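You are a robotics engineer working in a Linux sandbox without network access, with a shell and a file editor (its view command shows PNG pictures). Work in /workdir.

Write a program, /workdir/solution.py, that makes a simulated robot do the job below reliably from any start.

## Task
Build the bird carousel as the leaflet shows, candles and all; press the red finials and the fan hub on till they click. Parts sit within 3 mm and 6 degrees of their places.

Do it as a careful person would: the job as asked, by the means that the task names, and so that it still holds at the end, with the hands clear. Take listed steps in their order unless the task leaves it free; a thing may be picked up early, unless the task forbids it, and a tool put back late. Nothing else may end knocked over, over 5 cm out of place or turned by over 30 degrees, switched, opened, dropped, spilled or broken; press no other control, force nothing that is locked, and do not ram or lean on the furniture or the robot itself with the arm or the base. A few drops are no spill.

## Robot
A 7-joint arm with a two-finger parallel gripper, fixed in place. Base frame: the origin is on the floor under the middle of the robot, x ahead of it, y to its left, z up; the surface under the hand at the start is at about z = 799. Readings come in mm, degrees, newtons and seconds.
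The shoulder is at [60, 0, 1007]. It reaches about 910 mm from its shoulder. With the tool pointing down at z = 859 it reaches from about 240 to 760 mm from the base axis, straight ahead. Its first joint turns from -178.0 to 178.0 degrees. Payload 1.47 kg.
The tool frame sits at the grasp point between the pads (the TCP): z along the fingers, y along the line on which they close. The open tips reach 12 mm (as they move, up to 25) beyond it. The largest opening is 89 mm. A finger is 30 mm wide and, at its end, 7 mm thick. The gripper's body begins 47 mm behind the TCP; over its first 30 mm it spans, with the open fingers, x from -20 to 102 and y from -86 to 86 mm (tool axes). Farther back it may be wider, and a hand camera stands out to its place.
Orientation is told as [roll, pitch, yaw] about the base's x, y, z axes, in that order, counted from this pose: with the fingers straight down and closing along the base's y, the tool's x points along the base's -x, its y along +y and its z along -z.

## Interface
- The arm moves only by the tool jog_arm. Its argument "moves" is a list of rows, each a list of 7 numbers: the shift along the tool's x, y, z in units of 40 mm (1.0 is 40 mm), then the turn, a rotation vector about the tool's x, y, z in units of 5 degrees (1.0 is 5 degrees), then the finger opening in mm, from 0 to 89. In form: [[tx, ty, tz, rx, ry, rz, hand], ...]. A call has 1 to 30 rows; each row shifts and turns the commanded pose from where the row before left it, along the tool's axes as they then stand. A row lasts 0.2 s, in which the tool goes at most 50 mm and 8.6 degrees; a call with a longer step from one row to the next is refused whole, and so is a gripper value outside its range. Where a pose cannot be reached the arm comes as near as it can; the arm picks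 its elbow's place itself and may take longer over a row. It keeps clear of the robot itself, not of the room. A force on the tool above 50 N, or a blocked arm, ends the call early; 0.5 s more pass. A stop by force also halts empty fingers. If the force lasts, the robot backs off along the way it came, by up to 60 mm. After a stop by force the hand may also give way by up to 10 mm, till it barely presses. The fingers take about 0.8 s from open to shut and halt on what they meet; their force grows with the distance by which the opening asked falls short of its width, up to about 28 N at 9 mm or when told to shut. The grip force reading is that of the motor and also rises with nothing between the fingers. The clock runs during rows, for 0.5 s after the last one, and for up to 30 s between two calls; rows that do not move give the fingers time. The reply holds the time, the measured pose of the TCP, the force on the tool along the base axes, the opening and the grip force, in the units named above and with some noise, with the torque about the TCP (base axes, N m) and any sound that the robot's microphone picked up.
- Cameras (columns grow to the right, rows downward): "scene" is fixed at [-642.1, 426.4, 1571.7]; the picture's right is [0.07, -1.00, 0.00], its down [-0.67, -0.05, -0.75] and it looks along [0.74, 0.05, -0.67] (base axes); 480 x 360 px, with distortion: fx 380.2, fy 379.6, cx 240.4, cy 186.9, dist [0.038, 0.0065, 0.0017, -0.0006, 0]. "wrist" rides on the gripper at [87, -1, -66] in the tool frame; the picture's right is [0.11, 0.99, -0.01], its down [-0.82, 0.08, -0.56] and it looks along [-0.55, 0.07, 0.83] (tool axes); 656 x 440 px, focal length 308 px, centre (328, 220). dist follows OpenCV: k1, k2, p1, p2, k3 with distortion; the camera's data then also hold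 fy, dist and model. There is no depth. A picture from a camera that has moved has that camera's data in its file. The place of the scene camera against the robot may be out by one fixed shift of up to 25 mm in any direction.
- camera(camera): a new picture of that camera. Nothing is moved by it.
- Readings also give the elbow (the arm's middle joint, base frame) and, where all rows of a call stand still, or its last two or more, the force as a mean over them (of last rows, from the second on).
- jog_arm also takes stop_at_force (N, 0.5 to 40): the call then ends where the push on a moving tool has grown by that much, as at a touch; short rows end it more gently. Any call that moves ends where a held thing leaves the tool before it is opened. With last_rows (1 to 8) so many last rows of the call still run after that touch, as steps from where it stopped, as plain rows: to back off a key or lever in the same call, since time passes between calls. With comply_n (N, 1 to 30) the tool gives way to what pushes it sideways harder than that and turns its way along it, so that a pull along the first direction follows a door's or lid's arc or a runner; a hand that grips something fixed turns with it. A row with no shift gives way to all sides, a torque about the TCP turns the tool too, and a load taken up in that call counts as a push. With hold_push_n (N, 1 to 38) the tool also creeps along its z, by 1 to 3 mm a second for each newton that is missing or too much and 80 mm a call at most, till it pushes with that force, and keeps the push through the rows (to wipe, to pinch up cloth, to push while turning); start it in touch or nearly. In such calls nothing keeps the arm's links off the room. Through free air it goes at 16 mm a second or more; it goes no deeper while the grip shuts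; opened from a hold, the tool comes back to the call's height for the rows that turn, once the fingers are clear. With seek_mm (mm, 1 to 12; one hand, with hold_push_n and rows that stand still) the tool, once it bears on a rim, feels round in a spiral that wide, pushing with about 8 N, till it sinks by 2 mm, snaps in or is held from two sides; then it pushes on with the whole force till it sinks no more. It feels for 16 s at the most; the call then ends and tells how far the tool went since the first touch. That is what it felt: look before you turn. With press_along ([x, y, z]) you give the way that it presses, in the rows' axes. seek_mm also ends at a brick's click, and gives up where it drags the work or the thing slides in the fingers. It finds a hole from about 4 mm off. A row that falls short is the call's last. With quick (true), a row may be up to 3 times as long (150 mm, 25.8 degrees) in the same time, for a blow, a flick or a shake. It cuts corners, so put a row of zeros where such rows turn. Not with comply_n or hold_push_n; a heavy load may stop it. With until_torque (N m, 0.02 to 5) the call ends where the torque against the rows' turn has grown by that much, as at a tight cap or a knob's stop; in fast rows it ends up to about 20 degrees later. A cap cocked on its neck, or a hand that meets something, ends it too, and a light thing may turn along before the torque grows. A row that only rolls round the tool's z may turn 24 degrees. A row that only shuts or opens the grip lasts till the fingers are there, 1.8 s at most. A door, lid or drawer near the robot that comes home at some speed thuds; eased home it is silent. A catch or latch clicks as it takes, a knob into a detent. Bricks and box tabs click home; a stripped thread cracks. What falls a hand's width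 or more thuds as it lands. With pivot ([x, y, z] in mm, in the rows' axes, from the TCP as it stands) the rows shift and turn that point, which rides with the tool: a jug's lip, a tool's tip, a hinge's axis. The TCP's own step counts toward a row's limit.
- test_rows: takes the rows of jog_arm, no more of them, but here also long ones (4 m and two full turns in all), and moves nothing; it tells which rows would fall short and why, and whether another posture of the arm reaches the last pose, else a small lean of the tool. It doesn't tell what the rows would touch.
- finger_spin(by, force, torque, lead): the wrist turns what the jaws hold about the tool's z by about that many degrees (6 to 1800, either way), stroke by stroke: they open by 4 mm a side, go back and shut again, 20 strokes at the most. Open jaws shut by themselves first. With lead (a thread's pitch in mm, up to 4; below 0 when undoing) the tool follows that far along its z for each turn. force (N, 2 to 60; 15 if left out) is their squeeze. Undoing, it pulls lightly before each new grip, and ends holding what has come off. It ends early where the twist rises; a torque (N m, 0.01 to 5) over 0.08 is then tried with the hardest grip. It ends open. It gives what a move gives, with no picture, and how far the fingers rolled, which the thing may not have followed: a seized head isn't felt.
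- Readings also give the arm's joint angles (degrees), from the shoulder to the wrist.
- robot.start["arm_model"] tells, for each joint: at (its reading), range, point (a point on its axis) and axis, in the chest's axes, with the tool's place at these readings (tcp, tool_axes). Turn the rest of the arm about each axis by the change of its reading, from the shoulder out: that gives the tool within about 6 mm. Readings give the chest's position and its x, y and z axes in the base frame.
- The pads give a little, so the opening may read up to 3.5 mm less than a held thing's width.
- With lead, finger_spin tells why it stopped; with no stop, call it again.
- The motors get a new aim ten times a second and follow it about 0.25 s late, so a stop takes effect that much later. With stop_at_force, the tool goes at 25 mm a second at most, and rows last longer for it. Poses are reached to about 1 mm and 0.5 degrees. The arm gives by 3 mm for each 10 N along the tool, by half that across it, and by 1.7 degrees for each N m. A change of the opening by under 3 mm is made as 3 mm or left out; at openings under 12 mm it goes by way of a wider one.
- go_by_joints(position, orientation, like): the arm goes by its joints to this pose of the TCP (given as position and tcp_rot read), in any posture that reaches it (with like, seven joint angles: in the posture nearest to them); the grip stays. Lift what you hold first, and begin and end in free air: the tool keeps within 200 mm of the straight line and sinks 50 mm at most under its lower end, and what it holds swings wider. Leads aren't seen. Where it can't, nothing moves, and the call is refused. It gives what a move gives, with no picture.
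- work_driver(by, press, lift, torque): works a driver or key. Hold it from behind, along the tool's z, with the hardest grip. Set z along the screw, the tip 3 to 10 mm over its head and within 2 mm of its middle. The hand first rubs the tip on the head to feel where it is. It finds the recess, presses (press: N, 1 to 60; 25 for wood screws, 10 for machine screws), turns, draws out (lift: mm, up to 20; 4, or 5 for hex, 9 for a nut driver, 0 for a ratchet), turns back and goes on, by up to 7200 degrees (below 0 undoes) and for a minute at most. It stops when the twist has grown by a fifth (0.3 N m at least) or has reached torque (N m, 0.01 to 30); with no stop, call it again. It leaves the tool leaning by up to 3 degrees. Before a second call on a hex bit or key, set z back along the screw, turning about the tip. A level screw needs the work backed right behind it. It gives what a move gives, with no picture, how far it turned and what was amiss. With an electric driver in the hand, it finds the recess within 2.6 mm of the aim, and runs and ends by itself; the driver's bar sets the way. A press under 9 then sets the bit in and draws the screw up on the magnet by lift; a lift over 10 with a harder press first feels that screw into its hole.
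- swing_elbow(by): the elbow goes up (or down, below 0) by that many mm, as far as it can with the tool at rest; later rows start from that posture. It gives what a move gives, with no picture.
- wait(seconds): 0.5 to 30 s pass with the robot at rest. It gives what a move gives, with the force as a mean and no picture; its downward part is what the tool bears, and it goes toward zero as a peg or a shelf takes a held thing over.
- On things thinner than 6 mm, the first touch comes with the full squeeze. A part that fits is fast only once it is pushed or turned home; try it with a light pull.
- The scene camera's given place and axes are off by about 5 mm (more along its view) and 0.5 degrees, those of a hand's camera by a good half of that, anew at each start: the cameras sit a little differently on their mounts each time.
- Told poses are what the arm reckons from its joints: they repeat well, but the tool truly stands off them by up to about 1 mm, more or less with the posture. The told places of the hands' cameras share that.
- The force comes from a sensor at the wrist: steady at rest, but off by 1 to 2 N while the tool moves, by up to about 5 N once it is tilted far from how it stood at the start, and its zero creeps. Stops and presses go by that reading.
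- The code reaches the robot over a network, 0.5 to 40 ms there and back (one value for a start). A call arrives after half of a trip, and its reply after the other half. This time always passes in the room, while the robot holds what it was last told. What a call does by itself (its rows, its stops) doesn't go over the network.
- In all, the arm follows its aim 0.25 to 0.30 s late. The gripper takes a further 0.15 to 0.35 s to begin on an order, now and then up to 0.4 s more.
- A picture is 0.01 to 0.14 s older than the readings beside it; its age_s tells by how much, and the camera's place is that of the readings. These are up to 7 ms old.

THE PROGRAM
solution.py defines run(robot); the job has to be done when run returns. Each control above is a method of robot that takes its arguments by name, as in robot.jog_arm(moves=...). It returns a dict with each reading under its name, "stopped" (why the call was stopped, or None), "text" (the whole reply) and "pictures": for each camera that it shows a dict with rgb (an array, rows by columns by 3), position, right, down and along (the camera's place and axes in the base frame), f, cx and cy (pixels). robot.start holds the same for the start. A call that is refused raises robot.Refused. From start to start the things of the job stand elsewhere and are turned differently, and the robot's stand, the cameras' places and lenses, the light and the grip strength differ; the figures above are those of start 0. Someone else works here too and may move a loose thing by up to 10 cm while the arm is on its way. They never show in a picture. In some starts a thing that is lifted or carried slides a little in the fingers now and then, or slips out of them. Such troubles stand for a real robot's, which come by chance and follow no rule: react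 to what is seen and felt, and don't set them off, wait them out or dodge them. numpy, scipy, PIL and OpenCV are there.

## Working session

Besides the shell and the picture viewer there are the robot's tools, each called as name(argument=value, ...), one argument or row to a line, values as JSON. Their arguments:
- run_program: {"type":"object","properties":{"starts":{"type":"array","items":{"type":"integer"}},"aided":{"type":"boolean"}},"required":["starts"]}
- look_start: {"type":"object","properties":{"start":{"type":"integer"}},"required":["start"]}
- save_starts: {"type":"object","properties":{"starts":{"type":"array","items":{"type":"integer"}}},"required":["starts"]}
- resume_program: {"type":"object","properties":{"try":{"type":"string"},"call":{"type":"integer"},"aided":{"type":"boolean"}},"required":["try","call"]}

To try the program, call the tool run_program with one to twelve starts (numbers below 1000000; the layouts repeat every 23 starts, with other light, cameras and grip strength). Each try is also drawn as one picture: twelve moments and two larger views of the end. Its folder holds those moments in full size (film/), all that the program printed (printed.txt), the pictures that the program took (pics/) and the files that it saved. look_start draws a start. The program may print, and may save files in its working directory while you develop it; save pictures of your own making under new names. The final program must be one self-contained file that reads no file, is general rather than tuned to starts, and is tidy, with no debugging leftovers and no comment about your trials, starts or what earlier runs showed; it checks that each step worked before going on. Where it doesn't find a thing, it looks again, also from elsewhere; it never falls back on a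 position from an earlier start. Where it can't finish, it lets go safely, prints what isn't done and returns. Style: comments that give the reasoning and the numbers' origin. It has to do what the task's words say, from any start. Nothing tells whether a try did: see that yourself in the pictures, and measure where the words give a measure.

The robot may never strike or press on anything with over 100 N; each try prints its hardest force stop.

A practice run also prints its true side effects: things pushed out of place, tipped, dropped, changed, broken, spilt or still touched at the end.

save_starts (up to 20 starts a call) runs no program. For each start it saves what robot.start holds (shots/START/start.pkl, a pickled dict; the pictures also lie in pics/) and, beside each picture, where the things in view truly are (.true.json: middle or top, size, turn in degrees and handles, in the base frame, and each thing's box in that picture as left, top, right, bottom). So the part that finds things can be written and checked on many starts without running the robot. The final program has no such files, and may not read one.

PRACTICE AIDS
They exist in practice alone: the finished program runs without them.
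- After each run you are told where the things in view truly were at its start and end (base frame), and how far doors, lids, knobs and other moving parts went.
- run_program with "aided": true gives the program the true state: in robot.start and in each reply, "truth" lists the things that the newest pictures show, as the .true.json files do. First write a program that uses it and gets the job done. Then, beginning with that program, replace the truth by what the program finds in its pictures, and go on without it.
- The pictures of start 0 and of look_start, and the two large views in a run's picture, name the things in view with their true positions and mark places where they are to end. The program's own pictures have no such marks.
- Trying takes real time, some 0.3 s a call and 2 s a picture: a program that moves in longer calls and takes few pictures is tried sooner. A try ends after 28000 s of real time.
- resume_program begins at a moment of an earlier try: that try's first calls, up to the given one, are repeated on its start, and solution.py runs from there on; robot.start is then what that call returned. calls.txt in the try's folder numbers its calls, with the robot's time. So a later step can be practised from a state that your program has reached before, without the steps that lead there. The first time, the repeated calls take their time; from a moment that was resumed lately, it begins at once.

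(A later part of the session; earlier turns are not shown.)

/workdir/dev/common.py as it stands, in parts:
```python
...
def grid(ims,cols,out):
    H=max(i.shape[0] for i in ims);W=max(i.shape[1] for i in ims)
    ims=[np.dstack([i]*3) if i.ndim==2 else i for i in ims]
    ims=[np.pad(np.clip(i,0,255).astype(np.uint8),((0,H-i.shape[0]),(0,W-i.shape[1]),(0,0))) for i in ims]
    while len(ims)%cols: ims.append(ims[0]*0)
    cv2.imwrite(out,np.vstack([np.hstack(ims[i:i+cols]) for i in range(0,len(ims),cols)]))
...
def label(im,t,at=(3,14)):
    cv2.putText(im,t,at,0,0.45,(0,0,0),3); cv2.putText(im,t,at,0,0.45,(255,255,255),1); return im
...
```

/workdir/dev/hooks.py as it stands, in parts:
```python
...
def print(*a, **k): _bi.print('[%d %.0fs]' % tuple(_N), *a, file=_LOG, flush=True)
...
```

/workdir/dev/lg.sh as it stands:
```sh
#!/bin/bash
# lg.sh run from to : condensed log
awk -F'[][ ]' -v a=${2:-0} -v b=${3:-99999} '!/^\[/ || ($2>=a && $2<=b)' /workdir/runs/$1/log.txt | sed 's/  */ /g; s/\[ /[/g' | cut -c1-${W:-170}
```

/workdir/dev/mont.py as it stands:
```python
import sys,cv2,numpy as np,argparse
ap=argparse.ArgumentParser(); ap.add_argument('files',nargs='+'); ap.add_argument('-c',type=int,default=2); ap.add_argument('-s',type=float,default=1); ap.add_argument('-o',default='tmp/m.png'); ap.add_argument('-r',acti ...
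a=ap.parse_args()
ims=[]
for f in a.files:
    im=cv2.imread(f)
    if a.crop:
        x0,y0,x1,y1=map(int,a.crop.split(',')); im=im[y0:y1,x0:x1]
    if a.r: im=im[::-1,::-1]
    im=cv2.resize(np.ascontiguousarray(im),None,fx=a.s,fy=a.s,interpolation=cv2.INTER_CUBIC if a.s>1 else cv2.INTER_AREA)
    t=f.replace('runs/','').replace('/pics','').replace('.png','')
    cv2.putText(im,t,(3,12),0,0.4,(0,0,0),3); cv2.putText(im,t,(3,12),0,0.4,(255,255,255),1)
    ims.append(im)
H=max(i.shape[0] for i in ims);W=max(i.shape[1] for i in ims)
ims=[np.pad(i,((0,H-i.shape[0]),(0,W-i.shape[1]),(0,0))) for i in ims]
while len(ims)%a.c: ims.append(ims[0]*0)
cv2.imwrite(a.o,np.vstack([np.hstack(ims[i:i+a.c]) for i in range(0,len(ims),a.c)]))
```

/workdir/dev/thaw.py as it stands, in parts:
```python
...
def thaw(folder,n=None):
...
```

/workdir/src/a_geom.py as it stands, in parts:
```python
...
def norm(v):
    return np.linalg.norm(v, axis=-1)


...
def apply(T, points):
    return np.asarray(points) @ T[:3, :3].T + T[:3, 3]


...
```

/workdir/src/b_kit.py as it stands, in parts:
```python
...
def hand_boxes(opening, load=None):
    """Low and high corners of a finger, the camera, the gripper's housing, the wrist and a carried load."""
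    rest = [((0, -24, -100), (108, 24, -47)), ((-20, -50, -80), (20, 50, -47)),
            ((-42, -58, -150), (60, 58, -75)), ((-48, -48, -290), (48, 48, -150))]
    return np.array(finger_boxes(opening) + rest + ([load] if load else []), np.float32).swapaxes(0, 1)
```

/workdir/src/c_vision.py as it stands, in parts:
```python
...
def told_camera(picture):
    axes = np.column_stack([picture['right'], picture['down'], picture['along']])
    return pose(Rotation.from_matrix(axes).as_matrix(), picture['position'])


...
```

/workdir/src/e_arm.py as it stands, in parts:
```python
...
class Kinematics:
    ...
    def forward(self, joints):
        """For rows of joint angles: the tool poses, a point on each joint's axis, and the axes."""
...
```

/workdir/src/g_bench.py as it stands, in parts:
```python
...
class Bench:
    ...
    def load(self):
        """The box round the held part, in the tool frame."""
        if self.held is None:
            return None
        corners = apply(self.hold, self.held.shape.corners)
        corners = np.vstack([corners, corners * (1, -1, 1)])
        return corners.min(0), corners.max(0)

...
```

View /workdir/runs/022_start1/film.png

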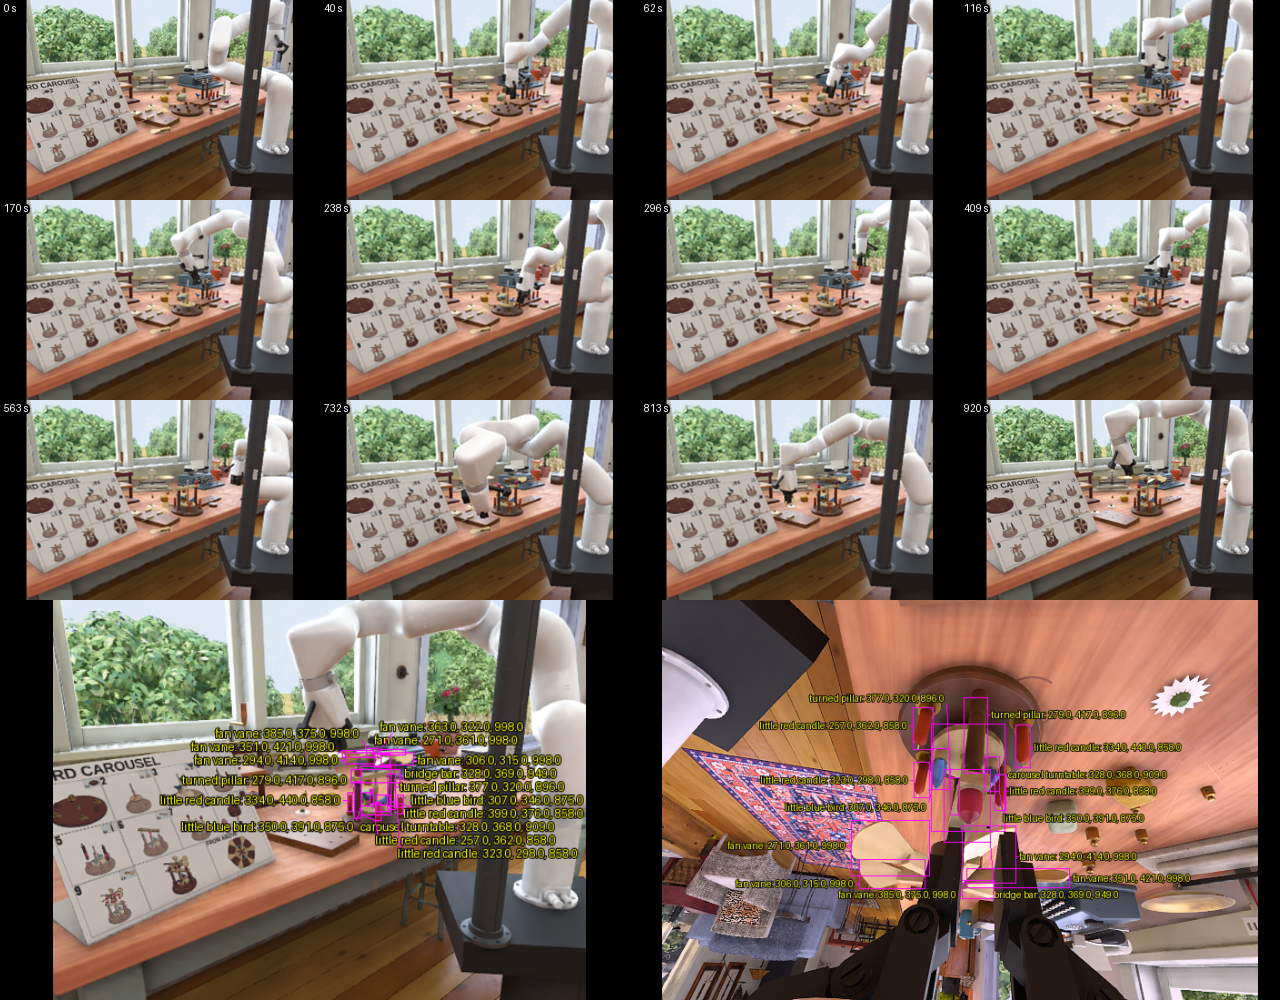

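```bash
cd /workdir && sed -i 's|            except s.r.Refused as e: print(.REFUSED., name, e); raise|            except s.r.Refused as e: print("REFUSED", name, e); s.calls.append((_N[0], "refused", k, {})); raise|' dev/hooks.py && grep -n REFUSED dev/hooks.py; cat dev/calls.py; W=230 dev/lg.sh 022_start0 335 400 | grep -v "^\[[0-9]* [0-9]*s\] refit" | head -40; python3 dev/calls.py 022_start0 341 350
```

```text
16:            except s.r.Refused as e: print("REFUSED", name, e); s.calls.append((_N[0], "refused", k, {})); raise
import pickle,sys,numpy as np
np.set_printoptions(suppress=True,precision=1,linewidth=200)
C=pickle.load(open('/workdir/runs/%s/calls.pkl'%sys.argv[1],'rb'))
for n,name,k,d in C:
    if int(sys.argv[2])<=n<=int(sys.argv[3]) and name!='camera':
        m=np.array(k.get('moves',[[0]*7])); s='%d %s r%d %s pos%s rot%s J%s F%s g%s %s %s'%(n,name[:3],len(m),m.sum(0)[:6]*[40,40,40,5,5,5] if 'moves' in k else np.round(k['like']),d.get('position'),d.get('tcp_rot'),np.round(d.get('joint angles')),d.get('ft_force'),d.get('finger_gap'),d.get('heard',''),str(d.get('stopped') or '')[:60])
        print(' '.join(s.split()))
[337 485s] confirm finial m 0.78 d [0.03 0.06 0.03] r [0.02 0. -0.01] -> [369.92 165.23 807.86] z[-0. -1. -0.] yaw 74.4
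[339 490s] took finial gap 17.6 width 17.3 off [0.34 -0.16 -0.84]
[345 497s] REFUSED go_by_joints it found no way there; nothing moved
[346 504s] TEXT jog_arm out of reach, approached as far as the arm can: row 24 (row 24: the arm would meet the robot's body; short by 7.0 mm and 3.0 degrees)
[347 504s] TEXT jog_arm out of reach, approached as far as the arm can: row 1 (row 1: the arm would meet the robot's body; short by 15.0 mm and 6.0 degrees)
[347 504s] TROUBLE the arm fell short of a pose
[347 504s] Looking again: the arm fell short of a pose.
[347 504s] SNAP
[347 504s] PLAN none 2.0s
[347 504s] PLAN none 1.0s
[347 504s] PLAN none 2.2s
[347 504s] PLAN none 2.6s
[347 504s] PLAN none 2.5s
[347 504s] PLAN none 2.3s
[347 504s] PLAN none 2.7s
[347 504s] PLAN none 2.6s
[347 504s] PLAN 5.0s seat grasp [20.14 0. 21.32] z[-1. 0. -0.] yaw 180.0 w 17.3 costs 1.7 0.6 3.4 lean 2 90 open 18 [-9. 23. 0. 110. 1. 48. 24.] [110. 15. 0. 135. -56. 108. 155.]
[347 504s] PLAN 4.9s seat grasp [20.14 0. 21.32] z[-1. 0. -0.] yaw 180.0 w 17.3 costs 1.7 0.6 3.4 lean 2 90 open 18 [-8. 23. 0. 110. -1. 48. -19.] [110. 15. 0. 135. -56. 108. 155.]
[347 504s] PLAN 6.2s seat grasp [20.14 0. 21.32] z[-1. 0. -0.] yaw 180.0 w 17.3 costs 1.7 0.6 3.4 lean 2 90 open 18 [-7. 22. 0. 112. -2. 47. -62.] [110. 15. 0. 135. -56. 108. 155.]
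[347 504s] PLAN 6.2s seat grasp [20.14 0. 21.32] z[-1. 0. -0.] yaw 180.0 w 17.3 costs 1.7 0.6 3.4 lean 2 90 open 18 [-7. 20. 0. 116. -2. 44. -106.] [110. 15. 0. 135. -56. 108. 155.]
[347 504s] PLAN 6.1s seat grasp [20.14 0. 21.32] z[-1. 0. -0.] yaw 180.0 w 17.3 costs 1.7 0.7 3.4 lean 2 90 open 18 [-8. 18. 0. 118. -1. 42. -153.] [110. 15. 0. 135. -56. 108. 155.]
[347 504s] PLAN 6.4s seat grasp [20.14 0. 21.32] z[-1. 0. -0.] yaw 180.0 w 17.3 costs 1.7 1.1 3.4 lean 2 90 open 18 [-9. 18. 0. 118. 1. 42. 159.] [110. 15. 0. 135. -56. 108. 155.]
[347 504s] PLAN 6.5s seat grasp [20.14 0. 21.32] z[-1. 0. -0.] yaw 180.0 w 17.3 costs 1.7 0.6 3.4 lean 2 90 open 18 [-10. 20. 0. 116. 2. 44. 112.] [110. 15. 0. 135. -56. 108. 155.]
[347 504s] PLAN 6.1s seat grasp [20.14 0. 21.32] z[-1. 0. -0.] yaw 180.0 w 17.3 costs 1.7 0.6 3.4 lean 2 90 open 18 [-10. 22. 0. 113. 2. 46. 67.] [110. 15. 0. 135. -56. 108. 155.]
[347 504s] PLAN 1.0s seat grasp [0. 0. 29.46] z[0. 0. -1.] yaw 180.0 w 17.3 costs 0.3 0.2 0.1 lean 1 0 open 18 [-9. 21. 0. 114. 1. 46. -127.] [65. -28. 0. 145. 0. 63. -23.]
[347 504s] PLAN 1.0s seat grasp [0. 0. 29.46] z[0. 0. -1.] yaw 180.0 w 17.3 costs 0.3 0.2 0.1 lean 1 0 open 18 [-9. 21. 0. 113. 0. 46. 9.] [65. -28. 0. 145. 0. 63. -23.]
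[347 504s] PLAN 1.0s seat grasp [0. 0. 29.46] z[0. 0. -1.] yaw 180.0 w 17.3 costs 0.3 0.2 0.1 lean 1 0 open 18 [-9. 21. 0. 113. -1. 46. 144.] [65. -28. 0. 145. 0. 63. -23.]
[347 504s] PLAN 1.0s seat grasp [0. 0. 29.46] z[0. 0. -1.] yaw 180.0 w 17.3 costs 0.3 0.2 0.1 lean 1 0 open 18 [-8. 21. 0. 114. -1. 45. 100.] [65. -28. 0. 145. 0. 63. -23.]
[347 504s] PLAN 1.0s seat grasp [0. 0. 29.46] z[0. 0. -1.] yaw 180.0 w 17.3 costs 0.3 0.2 0.1 lean 1 0 open 18 [-8. 20. 0. 115. -1. 44. 55.] [65. -28. 0. 145. 0. 63. -23.]
[347 504s] PLAN 1.0s seat grasp [0. 0. 29.46] z[0. 0. -1.] yaw 180.0 w 17.3 costs 0.3 0.2 0.1 lean 1 0 open 18 [-9. 20. 0. 115. -0. 44. 9.] [65. -28. 0. 145. 0. 63. -23.]
[347 504s] PLAN 0.9s seat grasp [0. 0. 29.46] z[0. 0. -1.] yaw 180.0 w 17.3 costs 0.3 0.2 0.1 lean 1 0 open 18 [-9. 20. 0. 115. 1. 44. -37.] [65. -28. 0. 145. 0. 63. -23.]
[347 504s] PLAN 0.9s seat grasp [0. 0. 29.46] z[0. 0. -1.] yaw 180.0 w 17.3 costs 0.3 0.2 0.1 lean 1 0 open 18 [-9. 21. 0. 114. 1. 45. -82.] [65. -28. 0. 145. 0. 63. -23.]
[370 561s] search finial r60 0.4s ['0.83 [575. -70. 810.] t0']
[370 561s] SNAP
[370 561s] PLAN 5.9s seat grasp [18.14 0. 21.32] z[-1. 0. -0.] yaw 180.0 w 17.3 costs 1.4 1.2 3.4 lean 0 90 open 18 [-6. -3. 0. 147. 0. 36. -84.] [110. 15. 0. 135. -57. 107. 155.]
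[376 576s] confirm finial m 0.69 d [0.04 -0.02 0.01] r [-0.01 0. -0.01] -> [432.25 -62.23 808.11] z[0.22 0.97 0. ] yaw 95.9
[378 581s] took finial gap 17.6 width 17.3 off [-1.14 -0.67 0.05]
[384 589s] REFUSED go_by_joints it found no way there; nothing moved
[387 600s] TEXT jog_arm out of reach, approached as far as the arm can: row 2 (row 2: the arm would meet the robot's body; short by 27.0 mm and 0.0 degrees)
[388 601s] TEXT jog_arm out of reach, approached as far as the arm can: row 1 (row 1: the arm would meet the robot's body; short by 27.0 mm and 0.0 degrees)
342 jog r8 [ 0.5 0.3 -188.1 -0. 0. -0.1] pos[369.1, 143.3, 1060.4] rot[0.0, 0.0, 90.1] J[ 25. -27. -0. 127. -0. 80. 115.] F[0.7, -0.1, -0.5] g17.6
343 go_ r1 [ 74. -16. 0. 134. -26. 102. 131.] pos[227.9, 184.3, 997.4] rot[17.5, 44.2, 134.9] J[ 71. -16. 3. 134. -26. 102. 130.] F[0.3, -0.3, -0.6] g17.6
344 jog r1 [0. 0. 0. 0. 0. 0.] pos[228.2, 184.5, 997.5] rot[17.4, 44.1, 134.7] J[ 71. -16. 3. 134. -26. 102. 130.] F[0.2, -0.3, -0.5] g17.6
346 jog r26 [ 22.1 16.7 -113.2 40.1 49.3 -1.5] pos[147.3, 235.0, 1051.9] rot[18.7, 86.1, 177.0] J[143. -7. -24. 138. -49. 124. 147.] F[0.4, -0.7, -0.5] g17.6
347 jog r2 [ 6.4 -1.2 -13.2 4.3 3.6 1. ] pos[147.4, 235.0, 1051.9] rot[18.5, 86.0, 176.8] J[143. -7. -24. 138. -49. 124. 147.] F[0.3, -0.6, -0.4] g17.6
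348 jog r2 [ 7.1 0.2 -0.5 -0. -0. -0. ] pos[147.3, 234.8, 1059.2] rot[18.4, 86.0, 176.6] J[143. -8. -24. 138. -50. 125. 146.] F[0.0, -0.8, -0.6] g17.6
349 go_ r1 [ 77. -6. -12. 130. -57. 93. 126.] pos[387.8, 202.3, 1024.0] rot[9.6, 63.7, 142.6] J[ 75. -6. -11. 130. -57. 93. 126.] F[0.1, -0.3, -0.6] g17.2
350 jog r1 [ 0. 0. 0. -0. -0. -0.] pos[387.3, 202.6, 1024.1] rot[9.6, 63.7, 142.7] J[ 76. -6. -11. 130. -57. 93. 126.] F[0.2, -0.4, -0.5] g17.2
```

```bash
cd /workdir && cat > tmp/t.py <<'EOF'
exec(open('/workdir/dev/thaw.py').read())
np.set_printoptions(precision=0)
for s in (0,1,2,4,7,10):
    b=thaw(f'022_start{s}'); C={n:(name,k,d) for n,name,k,d in pickle.load(open(f'runs/022_start{s}/calls.pkl','rb'))}
    ns=[int(l[1:].split()[0]) for l in open(f'runs/022_start{s}/log.txt') if 'REFUSED' in l][:4 if s!=7 else 1]
    for n in ns:
        p=n-1
        while C[p][0]=='camera': p-=1
        j0,j1=np.array(C[p][2]['joint angles']),np.array(C[n+1][2]['joint angles'])
        T,P,_=b.kinematics.forward(np.array([j0,j1]))
        print(s,n,j0,j1,'tcp',T[0,:3,3],T[1,:3,3],'wrist',P[1,6],'body' in C[n+1][2]['text'])
print(b.kinematics.limits, b.kinematics.points, b.kinematics.zero)
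EOF
python3 tmp/t.py;  W=230 dev/lg.sh 022_start7 612 619 | grep -v PLAN
```

```text
0 345 [ 71. -16.   3. 134. -26. 102. 130.] [143.  -7. -24. 138. -49. 124. 147.] tcp [228. 184. 998.] [ 147.  235. 1052.] wrist [   9.  291. 1062.] True
0 384 [ 55. -15.   4. 126. -26. 106.  29.] [116. -10.   1. 136. -51. 126. 130.] tcp [ 285.  147. 1035.] [ 155.  234. 1089.] wrist [  18.  294. 1099.] False
0 393 [ 31.  18. -16. 113. -87.   9.  89.] [-88.  56.  75. 122. -62.   9.  -6.] tcp [670. 208. 935.] [660. -94. 928.] wrist [ 552. -143. 1020.] False
1 493 [108.   9.   3. 117. -41.  56. 106.] [  8.  20. 114. 134. -56.  71. 122.] tcp [-27. 514. 930.] [-27. 410. 931.] wrist [ -97.  369. 1057.] False
1 500 [ 68.  24.  55. 112. -42.  83. -17.] [  75.   43.   68.   88.  -56.  110. -134.] tcp [-49. 430. 886.] [-94. 469. 947.] wrist [-183.  483. 1067.] False
2 288 [ 19.  18.   1. 112. -47.  72. 130.] [  7.   6.   4. 128. -55.  48.  16.] tcp [560.  21. 900.] [561.  -3. 901.] wrist [ 514.   79. 1018.] False
2 718 [ 82.  17.   3.  65.  13.  85. 132.] [ 53. -12. -23.  96. -19.  91. -67.] tcp [  55.  597. 1179.] [ 471.  132. 1178.] wrist [ 445.  159. 1323.] False
2 877 [ 56.  21.   1.  63.  -5. 108.   5.] [ 75.  46.  -3.  28. -53. 132. -78.] tcp [ 359.  415. 1116.] [ 375.  415. 1180.] wrist [ 311.  517. 1269.] False
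2 975 [ 65.  10.  17.  88.   4.  69. 153.] [53. 11. 23. 86. -6. 73. 40.] tcp [ 135.  577. 1099.] [ 232.  547. 1096.] wrist [ 220.  522. 1243.] False
4 520 [ 26.  12.   1. 115. -40.  11. -53.] [-53.  10.  38. 134. -68. -29.  24.] tcp [ 634.  304. 1002.] [619.  26. 989.] wrist [ 500.  -20. 1067.] False
7 614 [ 94. -41.   4. 158.  -8.  65. 101.] [137. -33. -20. 153. -29.  75.  -2.] tcp [ 59. 261. 933.] [ 19. 255. 917.] wrist [ -37.  262. 1056.] False
10 404 [ 10.  48.   2.  30.  -1. 102. -67.] [ 58.  21. -12.  82. -39.  96.  26.] tcp [ 697.  120. 1065.] [ 522.  264. 1067.] wrist [ 477.  364. 1169.] False
[[-175. -116. -175.   -3. -175.  -95. -175.]
 [ 175.  118.  175.  181.  175.  178.  175.]] [[  60.   -0. 1007.]
 [  60.   -0. 1007.]
 [  66. -156. 1255.]
 [ 111. -134. 1268.]
 [ 410.   47. 1300.]
 [ 410.   47. 1300.]
 [ 471.   93. 1203.]] [  92.  -32.  -62.  113.  -29.   84. -143.]
[613 875s] search vane r30 3.2s ['0.81 [83. 315. 813.] t38']
[614 875s] REFUSED go_by_joints it found no way there; nothing moved
[616 888s] TEXT jog_arm out of reach, approached as far as the arm can: row 9 (row 9: the arm would meet the robot's body; short by 1.0 mm and 4.0 degrees)
[618 891s] TEXT jog_arm out of reach, approached as far as the arm can: row 2 (row 2: the arm would meet the robot's body; short by 2.0 mm and 5.0 degrees)
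[618 891s] TROUBLE the arm fell short of a pose
[618 891s] Looking again: the arm fell short of a pose.
[618 891s] SNAP
```

View /workdir/start0/pics/000_scene.png

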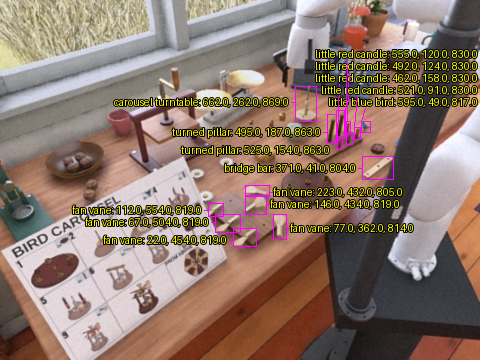

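```bash
cd /workdir && cat > tmp/t.py <<'EOF'
exec(open('/workdir/dev/thaw.py').read())
I=[]
for s in (0,1,2,3,7,10,15,20):
    d=pickle.load(open(f'shots/{s}/start.pkl','rb')); p=d['pictures']['scene']; im=p['rgb'][...,::-1].copy(); T=inv(told_camera(p))
    def dot(P,c):
        q=apply(T,P); q=q[:,:2]/q[:,2:]; q=q*(1+0.038*(q**2).sum(1,keepdims=True))*p['f']+(p['cx'],p['cy'])
        for a in q: cv2.circle(im,tuple(int(x) for x in a),1,c,-1)
    dot(np.array([(-140,180,z) for z in range(740,1500,20)]),(0,255,0)); dot(np.array([(60,0,z) for z in range(740,1007,20)]),(0,0,255))
    I.append(label(im,str(s))[:,140:]); print(s,np.round(p['position']),d['position'],d['joint angles'], [k for k in d if k not in ('pictures','text')][-6:])
grid(I,4,'tmp/m.png')
EOF
python3 tmp/t.py
```

```text
0 [-642.  426. 1572.] [336.7, 317.7, 1114.0] [46.6, -10.5, 2.1, 104.0, 0.4, 86.4, -131.4] ['finger_force', 'joint angles', 'elbow', 'chest position', 'chest axes', 'arm_model']
1 [-803.  400. 1177.] [364.2, -61.6, 1098.1] [-110.1, -73.4, 41.0, 118.8, 46.6, 119.7, 111.4] ['finger_force', 'joint angles', 'elbow', 'chest position', 'chest axes', 'arm_model']
2 [-734.  496. 1965.] [61.8, 410.4, 1148.3] [89.0, -11.1, 0.6, 99.0, 0.1, 92.1, -90.5] ['finger_force', 'joint angles', 'elbow', 'chest position', 'chest axes', 'arm_model']
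3 [-663.  586. 1494.] [423.7, -101.4, 1136.5] [-36.8, -18.9, 16.7, 107.2, 5.3, 90.9, 159.2] ['finger_force', 'joint angles', 'elbow', 'chest position', 'chest axes', 'arm_model']
7 [ 406. -927. 2203.] [412.8, 209.6, 1074.8] [66.1, -15.8, -30.5, 113.0, -8.0, 80.8, -142.1] ['finger_force', 'joint angles', 'elbow', 'chest position', 'chest axes', 'arm_model']
10 [-713.  601. 1942.] [471.6, 92.3, 1053.3] [92.1, -32.2, -62.2, 113.2, -28.6, 84.1, -143.1] ['finger_force', 'joint angles', 'elbow', 'chest position', 'chest axes', 'arm_model']
15 [-499.  395. 1758.] [408.7, 245.1, 1134.1] [37.3, -8.8, -2.0, 99.0, -0.3, 89.8, -144.7] ['finger_force', 'joint angles', 'elbow', 'chest position', 'chest axes', 'arm_model']
20 [ 432. -645. 1347.] [293.9, 397.2, 1084.6] [58.7, -3.5, 0.7, 101.6, 0.1, 81.8, -120.5] ['finger_force', 'joint angles', 'elbow', 'chest position', 'chest axes', 'arm_model']
```

View /workdir/tmp/m.png

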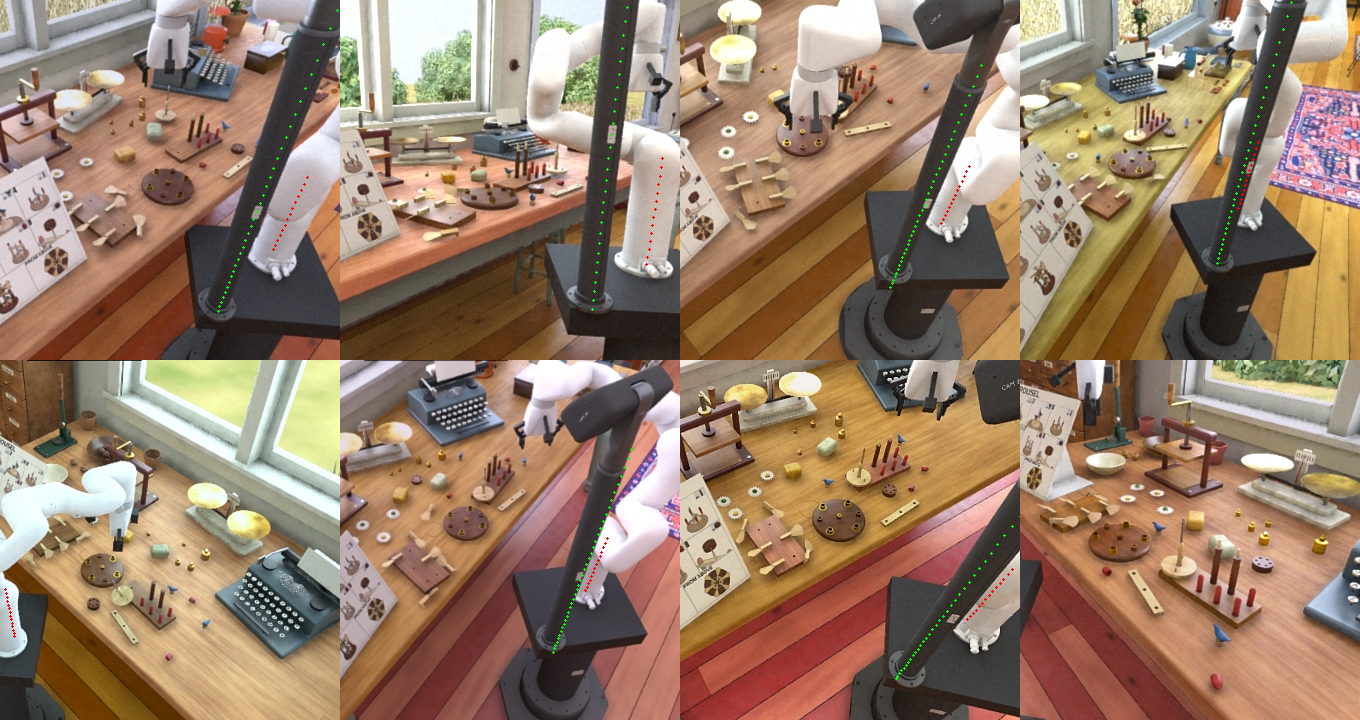

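```bash
cd /workdir && cat > tmp/t.py <<'EOF'
exec(open('/workdir/dev/thaw.py').read())
np.set_printoptions(precision=0)
mast=np.array([(-140,180,z) for z in range(740,1600,10)])
for s in (0,1,2,4,7,10):
    b=thaw(f'022_start{s}'); C=[(n,d) for n,name,k,d in pickle.load(open(f'runs/022_start{s}/calls.pkl','rb')) if name!='camera']
    R=[]
    for n,d in C:
        T,P,_=b.kinematics.forward(np.array([d['joint angles']])); T=T[0]; P=P[0]
        lo,hi=hand_boxes(89); q=apply(inv(T),mast); q[:,1]=abs(q[:,1])
        box=[norm(np.maximum(np.maximum(l-q,q-h),0)).min() for l,h in zip(lo,hi)][3:]
        fore=cKDTree(mast).query(np.linspace(P[3],P[4],8))[0].min()
        R.append((min(min(box),fore-55),n,np.array(box),round(fore),np.array(d['joint angles']),'body' in d['text']))
    for r in sorted([r for r in R if not r[-1]],key=lambda r:r[0])[:2]+[r for r in R if r[-1]][:4]: print(s,*r[1:])
EOF
python3 tmp/t.py
```

```text
0 386 [174. 187. 189. 127.  93.] 81 [164. -12. -39. 137. -55. 134. 145.] False
0 348 [180. 199. 197. 137. 109.] 98 [143.  -8. -24. 138. -50. 125. 146.] False
0 346 [180. 199. 197. 137. 109.] 98 [143.  -7. -24. 138. -49. 124. 147.] True
0 347 [180. 199. 197. 137. 109.] 98 [143.  -7. -24. 138. -49. 124. 147.] True
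0 387 [175. 187. 189. 127.  93.] 85 [174. -11. -49. 138. -53. 131. 149.] True
0 388 [175. 187. 189. 127.  93.] 85 [173. -11. -49. 138. -53. 131. 149.] True
1 491 [253. 297. 275. 229. 197.] 123 [108.   9.   3. 117. -41.  56. 106.] False
1 489 [253. 297. 275. 229. 196.] 123 [108.   9.   3. 117. -41.  56. 106.] False
2 685 [267. 277. 268. 211. 132.] 137 [ 94.   0.  14. 132. -48.  33.  85.] False
2 701 [268. 279. 269. 212. 133.] 137 [ 90.   0.  17. 132. -48.  33.  85.] False
4 743 [307. 254. 307. 226. 138.] 135 [  96.  -19.   10.  139.  -75.  107. -148.] False
4 456 [292. 318. 315. 260. 211.] 143 [ 98.   2.   9. 124. -77. 109. 129.] False
7 914 [116.  33. 115.  49.  40.] 108 [170. -33. -46. 146. -39.  87. -55.] False
7 1244 [115.  33. 114.  48.  40.] 108 [170. -34. -45. 146. -39.  87. -54.] False
7 616 [86. 69. 95. 38. 39.] 114 [175. -43. -49. 150. -44.  90. -19.] True
7 618 [114.  29. 113.  47.  38.] 105 [176. -35. -49. 146. -41.  89. -54.] True
7 649 [84. 71. 94. 38. 38.] 113 [174. -43. -48. 150. -44.  89. -18.] True
7 651 [114.  30. 113.  47.  38.] 105 [174. -34. -48. 146. -40.  88. -54.] True
10 309 [137. 193. 167. 139. 142.] 149 [ 55. -53.  25. 140.  32.  67. -33.] False
10 347 [138. 195. 168. 141. 144.] 150 [ 55. -52.  25. 139.  32.  67. -32.] False
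```

```bash
cd /workdir && W=200 dev/lg.sh 022_start7 500 590 | head -40; cat dev/pic.sh dev/ims.py; dev/pic.sh 022_start7 517 521 572
```

```text
[511 749s] search vane r30 2.2s ['0.83 [90. 317. 813.] t36']
[511 749s] PLAN 0.4s seat grasp [14.45 -12.14 23.07] z[0. 0.57 -0.82] yaw 180.0 w 14.0 costs 3.1 0.1 1.6 lean 12 0 open 18 [87. -12. 0. 151. -8. 51. 153.] [41. -8. 0. 121. 0. 67. -121.]
[517 761s] refit vane m 0.79 d [-0.01 0.33 -0.64] r [1.28 -1.35 0.28] -> [106.99 288.33 817.49] z[-0.6 -0.15 0.79] yaw 119.1
[517 761s] confirm vane m 0.79 d [0.06 -0.07 -0.06] r [0.02 0.07 0. ] -> [107.06 288.26 817.4 ] z[-0.59 -0.15 0.79] yaw 119.1
[519 766s] took vane gap 9.2 width 14.0 off [-1.57 -0.43 -3.84]
[521 768s] refit_held vane m 0.04 d [-0.03 -0.16 -0.08] r [-0.01 -0.16 -0.04] -> [107.62 286.6 859.12] z[-0.59 -0.15 0.79] yaw 119.0
[521 768s] refit_held vane m 0.11 d [-0.74 -0.34 -3.87] r [0. -4.16 -0.07] -> [107.22 287.7 860.31] z[-0.56 -0.2 0.8 ] yaw 119.1
[521 768s] SLID
[521 768s] refit_held vane m 0.11 d [-0.76 -0.23 -4.02] r [-0. -4.23 -0.08] -> [107.1 287.69 860.4 ] z[-0.56 -0.2 0.8 ] yaw 119.1
[521 768s] refit_held vane m 0.11 d [-0.71 -0.32 -3.92] r [-0. -4.3 -0.09] -> [107.21 287.67 860.28] z[-0.56 -0.2 0.8 ] yaw 119.1
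[536 784s] search vane r60 2.6s ['0.82 [85. 316. 813.] t38']
[536 784s] TROUBLE a vane did not sit in the fingers as it should
[536 784s] Looking again: a vane did not sit in the fingers as it should.
[536 784s] SNAP
[549 798s] search vane r30 2.0s ['0.79 [273. 460. 813.] t39']
[549 798s] PLAN none 0.7s
[549 798s] PLAN none 0.4s
[562 813s] search vane r30 3.1s ['0.81 [85. 316. 812.] t38']
[562 813s] PLAN 0.4s seat grasp [14.45 -12.72 23.89] z[0. 0.57 -0.82] yaw 180.0 w 14.0 costs 3.6 0.5 0.7 lean 11 0 open 18 [89. -13. 0. 153. -9. 50. 158.] [41. -8. 0. 121. 0. 67. -121.]
[568 821s] refit vane m 0.79 d [0.33 0.21 0.58] r [-0.6 0.16 -0.16] -> [101.85 286.71 818.55] z[-0.6 -0.13 0.79] yaw 116.9
[568 821s] confirm vane m 0.77 d [0.07 0. -0.15] r [0.01 0.07 -0.05] -> [101.9 286.7 818.37] z[-0.6 -0.13 0.79] yaw 116.9
[570 826s] took vane gap 9.2 width 14.0 off [-0.45 -1.77 -1.71]
[572 828s] refit_held vane m 0.08 d [-0.03 0.29 -0.06] r [-0.01 -0.1 0.02] -> [101.97 286.39 861.31] z[-0.6 -0.13 0.79] yaw 116.7
[572 828s] refit_held vane m 0.12 d [-0.54 0.17 -3.05] r [-0.01 -2.59 -0.02] -> [101.65 287.23 862.67] z[-0.59 -0.16 0.79] yaw 116.8
[572 828s] SLID
[572 828s] refit_held vane m 0.12 d [-0.49 0.11 -2.96] r [-0.01 -2.31 0.02] -> [101.71 287.2 862.76] z[-0.59 -0.16 0.79] yaw 116.7
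[572 828s] refit_held vane m 0.13 d [-0.56 0.13 -3.07] r [-0.01 -2.64 -0.02] -> [101.69 287.27 862.66] z[-0.59 -0.16 0.79] yaw 116.8
[587 845s] search vane r60 1.6s ['0.84 [83. 316. 813.] t38']
[587 845s] TROUBLE a vane did not sit in the fingers as it should
[587 845s] Looking again: a vane did not sit in the fingers as it should.
[587 845s] SNAP
#!/bin/bash
# pic.sh run call... : montage of the wrist pictures taken at those (log) call numbers
cd /workdir; r=$1; shift
python3 dev/mont.py $(python3 - $r "$@" <<'P'
import pickle,sys,glob
C=[c[0] for c in pickle.load(open('runs/%s/calls.pkl'%sys.argv[1],'rb')) if c[1]=='camera']
F=sorted(glob.glob('runs/%s/pics/*wrist.png'%sys.argv[1]),key=lambda f:int(f.split('/')[-1].split('_')[0]))[-len(C):]
print(*[F[min(range(len(C)),key=lambda i:abs(C[i]-int(n)))] for n in sys.argv[2:]])
P
) -c ${C:-2} -r -s ${S:-1}
exec(open('/workdir/dev/common.py').read())
# ims.py rundir from to [kind] [cols]
L=pickle.load(open(sys.argv[1]+'/ims.pkl','rb')); a,b=int(sys.argv[2]),int(sys.argv[3]); k=sys.argv[4] if len(sys.argv)>4 else ''
I=[cv2.imdecode(j,1) for n,kind,j in L if a<=n<=b and (not k or kind in k)]
grid(I,min(len(I),6),'/workdir/tmp/m.png')
```

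View /workdir/tmp/m.png

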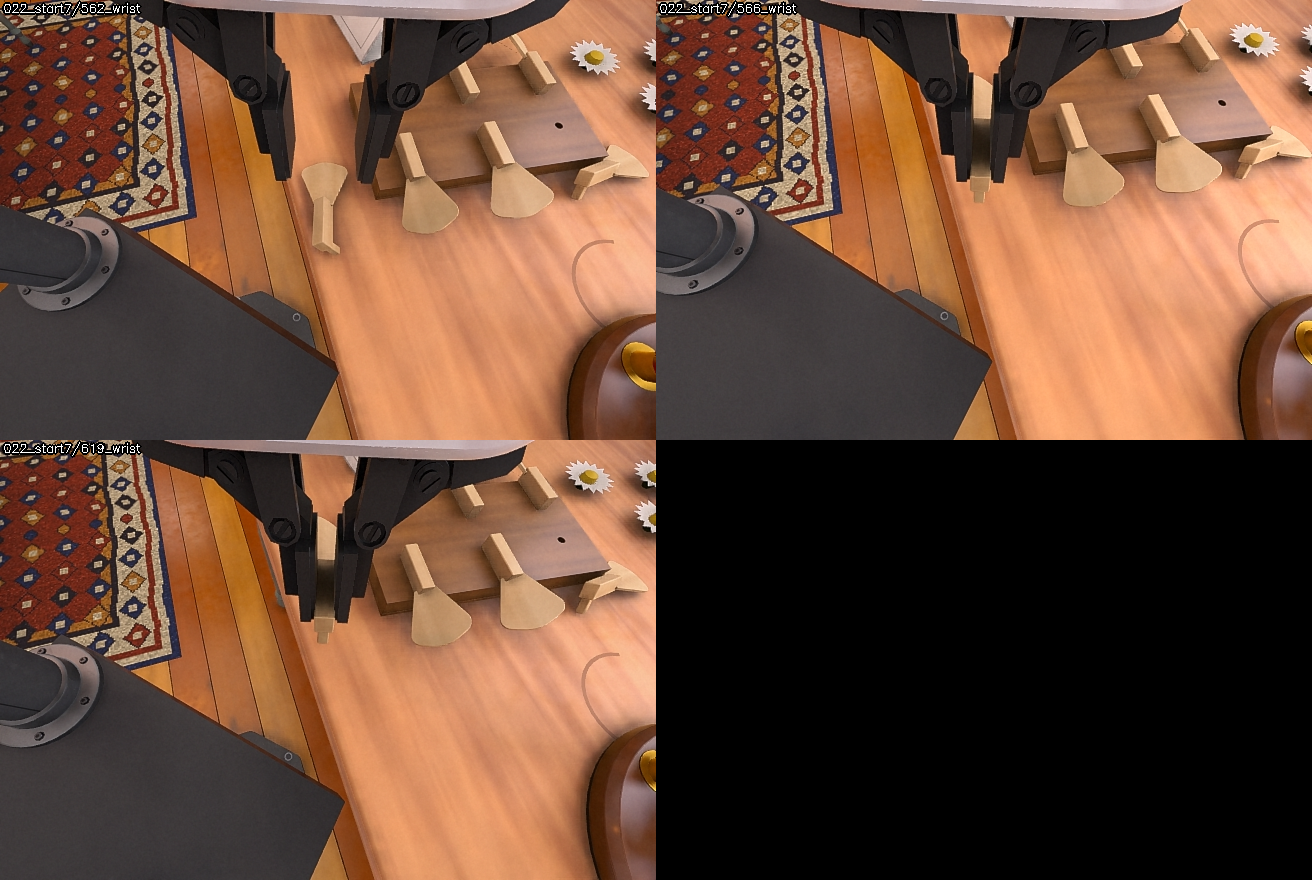

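```bash
cd /workdir && W=165 dev/lg.sh 022_start2 125 310 | grep -v PLAN | grep -v "refit base" | awk 'NR<28 || NR>44' | head -60
```

```text
[126 201s] took bird gap 15.9 width 16.3 off [0.09 -0.57 -1.82]
[128 203s] refit_held bird m 0.63 d [0.03 -0.08 -0.03] r [-0.35 0.21 0.09] -> [560.36 63.7 844.32] z[-0.01 0.01 1. ] yaw -63.8
[128 203s] refit_held bird m 0.64 d [0.1 -0.08 -0.07] r [-0.32 0.47 0.08] -> [560.44 63.56 844.32] z[-0.02 0.01 1. ] yaw -63.9
[128 203s] refit_held bird m 0.64 d [0.1 -0.08 -0.07] r [-0.32 0.47 0.08] -> [560.44 63.56 844.32] z[-0.02 0.01 1. ] yaw -63.9
[128 203s] refit_held bird m 0.64 d [0.09 -0.08 -0.07] r [-0.32 0.46 0.09] -> [560.43 63.56 844.32] z[-0.02 0.01 1. ] yaw -63.9
[137 214s] refit_held bird m 0.61 d [0.01 -0.03 -0.09] r [-0.28 0.05 0.06] -> [336.06 436.01 884.2 ] z[-0.01 -0.01 1. ] yaw 177.9
[137 214s] refit_held bird m 0.63 d [0.14 -0.05 -0.16] r [-0.22 0.29 0.06] -> [335.83 435.98 884.19] z[-0. -0.01 1. ] yaw 177.8
[137 214s] refit_held bird m 0.63 d [0.24 -0.02 -0.31] r [-0.25 -0.05 0.07] -> [335.78 436.02 884.28] z[-0.01 -0.01 1. ] yaw 177.9
[137 214s] refit_held bird m 0.62 d [0.14 -0.04 -0.17] r [-0.24 0.29 0.07] -> [335.83 435.99 884.2 ] z[-0. -0.01 1. ] yaw 177.9
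[137 214s] refit turntable m 0.83 d [-0.11 0.01 0.63] r [0.15 0.08 -0.09] -> [335.17 407.65 817.81] z[-0. -0. 1.] yaw -2.1
[137 214s] confirm turntable m 0.88 d [0.09 -0.01 0.14] r [0.01 0.07 0.11] -> [335.17 407.66 817.95] z[0. -0. 1.] yaw -2.0
[137 214s] refit turntable m 0.84 d [-0.02 0.01 0.03] r [0.01 0.03 0.05] -> [335.11 407.67 817.84] z[-0. -0. 1.] yaw -2.0
[137 214s] confirm turntable m 0.88 d [0.1 -0.01 0.11] r [0. 0.04 0.1 ] -> [335.16 407.66 817.96] z[0. -0. 1.] yaw -1.9
[140 220s] lower bird 0 [0. 0.] before [-0.17 -0.04 11.12] after [-0.27 -0.31 0.22] entry 7.8 False
[141 221s] short 0.3233697414071912 False
[144 224s] refit turntable m 0.88 d [-0.06 0.18 0.06] r [-0.07 0. 1.59] -> [334.9 407.73 818.04] z[-0. -0. 1.] yaw -2.4
[144 224s] refit bird m 0.74 d [0.13 0.4 0.02] r [0.08 0.19 0.42] -> [336.14 436.19 841.37] z[0. -0. 1.] yaw 178.0
[144 224s] seated bird [-0.05 -0.43 0.02] [-0.07 -0.19 0.42]
[144 224s] SNAP
[151 236s] refit bird m 0.75 d [0.21 -0.16 0.07] r [0.3 -0.01 -0.25] -> [536.16 -18.74 799.71] z[0. -0.01 1. ] yaw 147.4
[151 236s] confirm bird m 0.79 d [-0.13 0.09 -0.07] r [0.14 -0. 0.03] -> [536.03 -18.61 799.63] z[0. -0.01 1. ] yaw 147.4
[153 242s] took bird gap 15.9 width 16.3 off [-0.42 0.78 0.05]
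[155 244s] refit_held bird m 0.73 d [0.15 0.06 0.06] r [0.14 0.14 -0.09] -> [536.22 -17.35 844.69] z[0.01 -0.01 1. ] yaw 147.3
[155 244s] refit_held bird m 0.74 d [0.18 0.07 0.04] r [0.15 0.25 -0.09] -> [536.15 -17.3 844.69] z[0.01 -0.01 1. ] yaw 147.3
[155 244s] refit_held bird m 0.74 d [0.18 0.06 0.04] r [0.16 0.23 -0.1 ] -> [536.15 -17.32 844.7 ] z[0.01 -0.01 1. ] yaw 147.3
[155 244s] refit_held bird m 0.74 d [0.19 0.07 0.03] r [0.15 0.25 -0.09] -> [536.15 -17.3 844.7 ] z[0.01 -0.01 1. ] yaw 147.3
[162 252s] refit_held bird m 0.49 d [-0.14 0.37 -0.11] r [0.19 -0.17 0.01] -> [333.18 379.89 884.47] z[0. -0.01 1. ] yaw -2.5
[184 276s] lower bird 4 [-0.5 0.87] before [-0.56 0.96 10.7 ] after [-0.36 0.69 9.1 ] entry 7.8 True
[188 281s] lower bird 5 [-1. 0.] before [-0.98 -0.13 11.02] after [-0.58 -0.5 9.02] entry 7.8 True
[193 286s] lower bird 6 [-0.5 -0.87] before [-0.63 -0.67 10.67] after [-0.73 -1.27 8.97] entry 7.8 True
[198 291s] lower bird 7 [0.5 -0.87] before [0.31 -0.95 11.19] after [0.61 -1.31 8.79] entry 7.8 True
[200 292s] refit_held bird m 0.46 d [-0.14 0.39 -0.1 ] r [0.26 -0.31 -0.03] -> [334.6 377.94 852.74] z[0.01 -0.01 1. ] yaw -2.5
[200 292s] refit_held bird m 0.48 d [0.14 0.4 -0.51] r [0.26 -1.21 0.04] -> [334.76 377.91 852.98] z[0.03 -0.01 1. ] yaw -2.5
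[200 292s] refit_held bird m 0.48 d [0.15 0.4 -0.52] r [0.26 -1.21 0.04] -> [334.77 377.91 852.98] z[0.03 -0.01 1. ] yaw -2.5
[200 292s] refit_held bird m 0.48 d [0.16 0.4 -0.53] r [0.26 -1.2 0.04] -> [334.78 377.9 852.99] z[0.03 -0.01 1. ] yaw -2.5
[200 292s] refit turntable m 0.74 d [0.06 -0.03 -0.07] r [0.06 0.07 0.06] -> [334.96 407.31 818.34] z[-0. 0. 1.] yaw -2.2
[200 292s] confirm turntable m 0.76 d [-0.01 -0.11 -0.15] r [-0.06 -0.05 0.15] -> [335.01 407.11 818.18] z[-0. 0. 1.] yaw -2.1
[204 296s] lower bird 8 [2. 0.] before [2.33 -0.53 10.27] after [2.33 -0.63 8.97] entry 7.8 True
[208 301s] lower bird 9 [1.62 1.18] before [1.48 1.19 10.81] after [1.68 0.79 9.01] entry 7.8 True
[212 305s] lower bird 10 [0.62 1.9 ] before [0.77 1.71 11.01] after [1.07 1.44 9.11] entry 7.8 True
[217 310s] lower bird 11 [-0.62 1.9 ] before [-0.74 1.95 10.45] after [-0.6 1.65 9.29] entry 7.8 True
[220 313s] lower bird 12 [-1.62 1.18] before [-1.66 1.38 10.5 ] after [-1.86 0.78 9. ] entry 7.8 True
[225 318s] lower bird 13 [-2. 0.] before [-1.76 0.7 10.5 ] after [-1.66 0.1 9.2 ] entry 7.8 True
[228 322s] lower bird 14 [-1.62 -1.18] before [-1.67 -0.84 10.1 ] after [-1.57 -1.01 8.81] entry 7.8 True
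[230 322s] refit_held bird m 0.45 d [-0.13 0.37 -0.11] r [0.26 -0.26 0. ] -> [332.33 378.43 852.92] z[0. 0.01 1. ] yaw -2.4
[230 322s] refit_held bird m 0.46 d [0.1 0.4 -0.41] r [0.28 -0.9 0.01] -> [332.47 378.41 853.08] z[0.01 0.01 1. ] yaw -2.5
[230 322s] refit_held bird m 0.46 d [0.1 0.38 -0.42] r [0.28 -0.74 0.02] -> [332.52 378.42 853.09] z[0.01 0.01 1. ] yaw -2.5
[230 322s] refit_held bird m 0.46 d [0.12 0.38 -0.44] r [0.27 -0.73 0.03] -> [332.55 378.41 853.09] z[0.01 0.01 1. ] yaw -2.5
[230 322s] refit turntable m 0.76 d [-0.1 0.07 0.05] r [-0.06 -0.08 -0.08] -> [334.96 407.3 818.38] z[-0. 0. 1.] yaw -2.3
[230 322s] confirm turntable m 0.74 d [-0.16 -0.04 -0.2 ] r [-0.02 0.04 0.22] -> [334.75 407.23 818.19] z[-0. 0. 1.] yaw -2.1
[234 327s] lower bird 15 [-0.62 -1.9 ] before [-0.53 -1.92 11.01] after [-0.33 -2.12 8.61] entry 7.8 True
[239 333s] lower bird 16 [0.62 -1.9 ] before [0.58 -1.84 10.49] after [0.78 -1.9 8.29] entry 7.8 True
[244 338s] lower bird 17 [1.62 -1.18] before [1.41 -1.2 10.83] after [1.61 -1.57 8.73] entry 7.8 True
[245 339s] TROUBLE a bird did not find its hole
[245 339s] Looking again: a bird did not find its hole.
[245 339s] SNAP
[266 395s] search bird r60 0.7s ['0.52 [558. 5. 807.] t90']
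[266 395s] SNAP
[272 433s] refit bird m 0.46 d [1.45 -0.42 0.09] r [-0.28 -0.15 -4.69] -> [549.36 -11.47 807.59] z[0.51 0.86 -0. ] yaw -30.6
[272 433s] confirm bird m 0.47 d [-0.1 -0.1 0.16] r [-0.16 -0.02 0.04] -> [549.27 -11.57 807.78] z[0.51 0.86 -0. ] yaw -30.6
```

```bash
cd /workdir && W=165 dev/lg.sh 022_start2 145 182 | grep -E "PLAN|lower|confirm"; W=220 dev/lg.sh 022_start2 144 144 | grep PLAN; python3 dev/calls.py 022_start2 163 173; dev/pic.sh 022_start2 162 200 266 272
```

```text
[151 236s] confirm bird m 0.79 d [-0.13 0.09 -0.07] r [0.14 -0. 0.03] -> [536.03 -18.61 799.63] z[0. -0.01 1. ] yaw 147.4
[162 252s] confirm turntable m 0.81 d [-0.25 -0.07 -0.32] r [0.05 0.04 -0.04] -> [334.65 407.4 818.11] z[-0. -0. 1.] yaw -2.5
[162 252s] confirm turntable m 0.81 d [-0.25 -0.05 -0.33] r [0.03 0.05 0.06] -> [334.67 407.38 818.12] z[-0. 0. 1.] yaw -2.9
[166 258s] lower bird 0 [0. 0.] before [-0.14 0.27 10.95] after [0.16 -0.03 9.05] entry 7.8 True
[168 259s] confirm turntable m 0.76 d [-0.14 -0.08 -0.18] r [-0.04 0.01 0.07] -> [334.85 407.12 818.22] z[-0. 0. 1.] yaw -2.2
[171 263s] lower bird 1 [0. 0.] before [-0.12 -0.17 10.97] after [0.03 -0.37 9. ] entry 7.8 True
[175 267s] lower bird 2 [1. 0.] before [0.88 -0.12 10.65] after [0.88 -0.32 9.15] entry 7.8 True
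[179 272s] lower bird 3 [0.5 0.87] before [0.38 0.96 11.15] after [0.68 0.36 8.95] entry 7.8 True
[144 224s] PLAN 2.5s seat grasp [20.94 0. 31.92] z[-0.5 0. -0.87] yaw 0.0 w 16.3 costs 1.8 1.3 2.6 lean 30 30 open 18 [-2. 3. 0. 144. -67. 16. -86.] [42. 24. 0. 102. 21. 78. 36.]
163 jog r5 [15.6 -0. 27.6 0.1 0.4 0.5] pos[354.0, 379.2, 884.5] rot[-0.2, -29.7, 177.2] J[ 38. 23. 6. 102. 19. 78. 38.] F[0.5, -0.8, 0.3] g15.6
164 jog r2 [ 0. 1. -0. 0.4 -0. -0.2] pos[353.9, 377.7, 884.8] rot[-0.8, -29.7, 177.5] J[ 37. 22. 6. 102. 20. 77. 38.] F[0.5, -0.9, 0.2] g15.6
165 jog r2 [-0. -1. 0. -0.4 0. 0.2] pos[353.8, 378.8, 884.7] rot[-0.2, -29.7, 177.2] J[ 38. 23. 6. 102. 19. 78. 38.] F[0.6, -1.3, 0.2] g15.6
166 jog r10 [ 5.4 0. 9.5 -0. -0. 0. ] pos[354.1, 378.5, 882.8] rot[-0.2, -29.7, 177.2] J[ 37. 23. 6. 102. 19. 78. 38.] F[0.6, -0.9, 0.8] g15.6 stopped in row 4: the force on the tool changed by as much a
167 jog r2 [-1. -0. -1.7 0. 0. 0. ] pos[353.9, 378.7, 885.0] rot[-0.2, -29.6, 177.2] J[ 37. 23. 6. 102. 19. 78. 38.] F[0.8, -0.7, 0.2] g15.6
169 jog r2 [ 0.3 -0.4 0.2 -0.7 -0. -0.4] pos[353.9, 379.6, 884.8] rot[0.4, -29.6, 177.4] J[ 38. 23. 6. 101. 19. 78. 38.] F[0.8, -0.8, 0.0] g15.6
170 jog r2 [ 0. 1. -0. 0.5 0.5 -0.3] pos[353.8, 378.4, 884.9] rot[-0.2, -29.1, 177.7] J[ 38. 22. 6. 102. 19. 78. 38.] F[0.7, -0.9, -0.1] g15.6
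171 jog r10 [ 5.3 0. 9.6 0. 0. -0. ] pos[354.0, 378.2, 882.9] rot[-0.2, -29.2, 177.7] J[ 38. 23. 6. 102. 19. 77. 38.] F[0.5, -1.1, 0.7] g15.6 stopped in row 4: the force on the tool changed by as much a
172 jog r2 [-1. -0. -1.7 -0. 0. -0. ] pos[354.0, 378.3, 885.3] rot[-0.2, -29.1, 177.7] J[ 38. 22. 6. 102. 19. 78. 38.] F[0.4, -1.0, 0.1] g15.6
173 jog r2 [ 1.3 -0.7 -0.2 -0.5 -0.5 0.1] pos[355.1, 379.4, 884.6] rot[0.4, -29.6, 177.9] J[ 38. 23. 6. 100. 18. 79. 38.] F[0.6, -1.0, 0.2] g15.6
```

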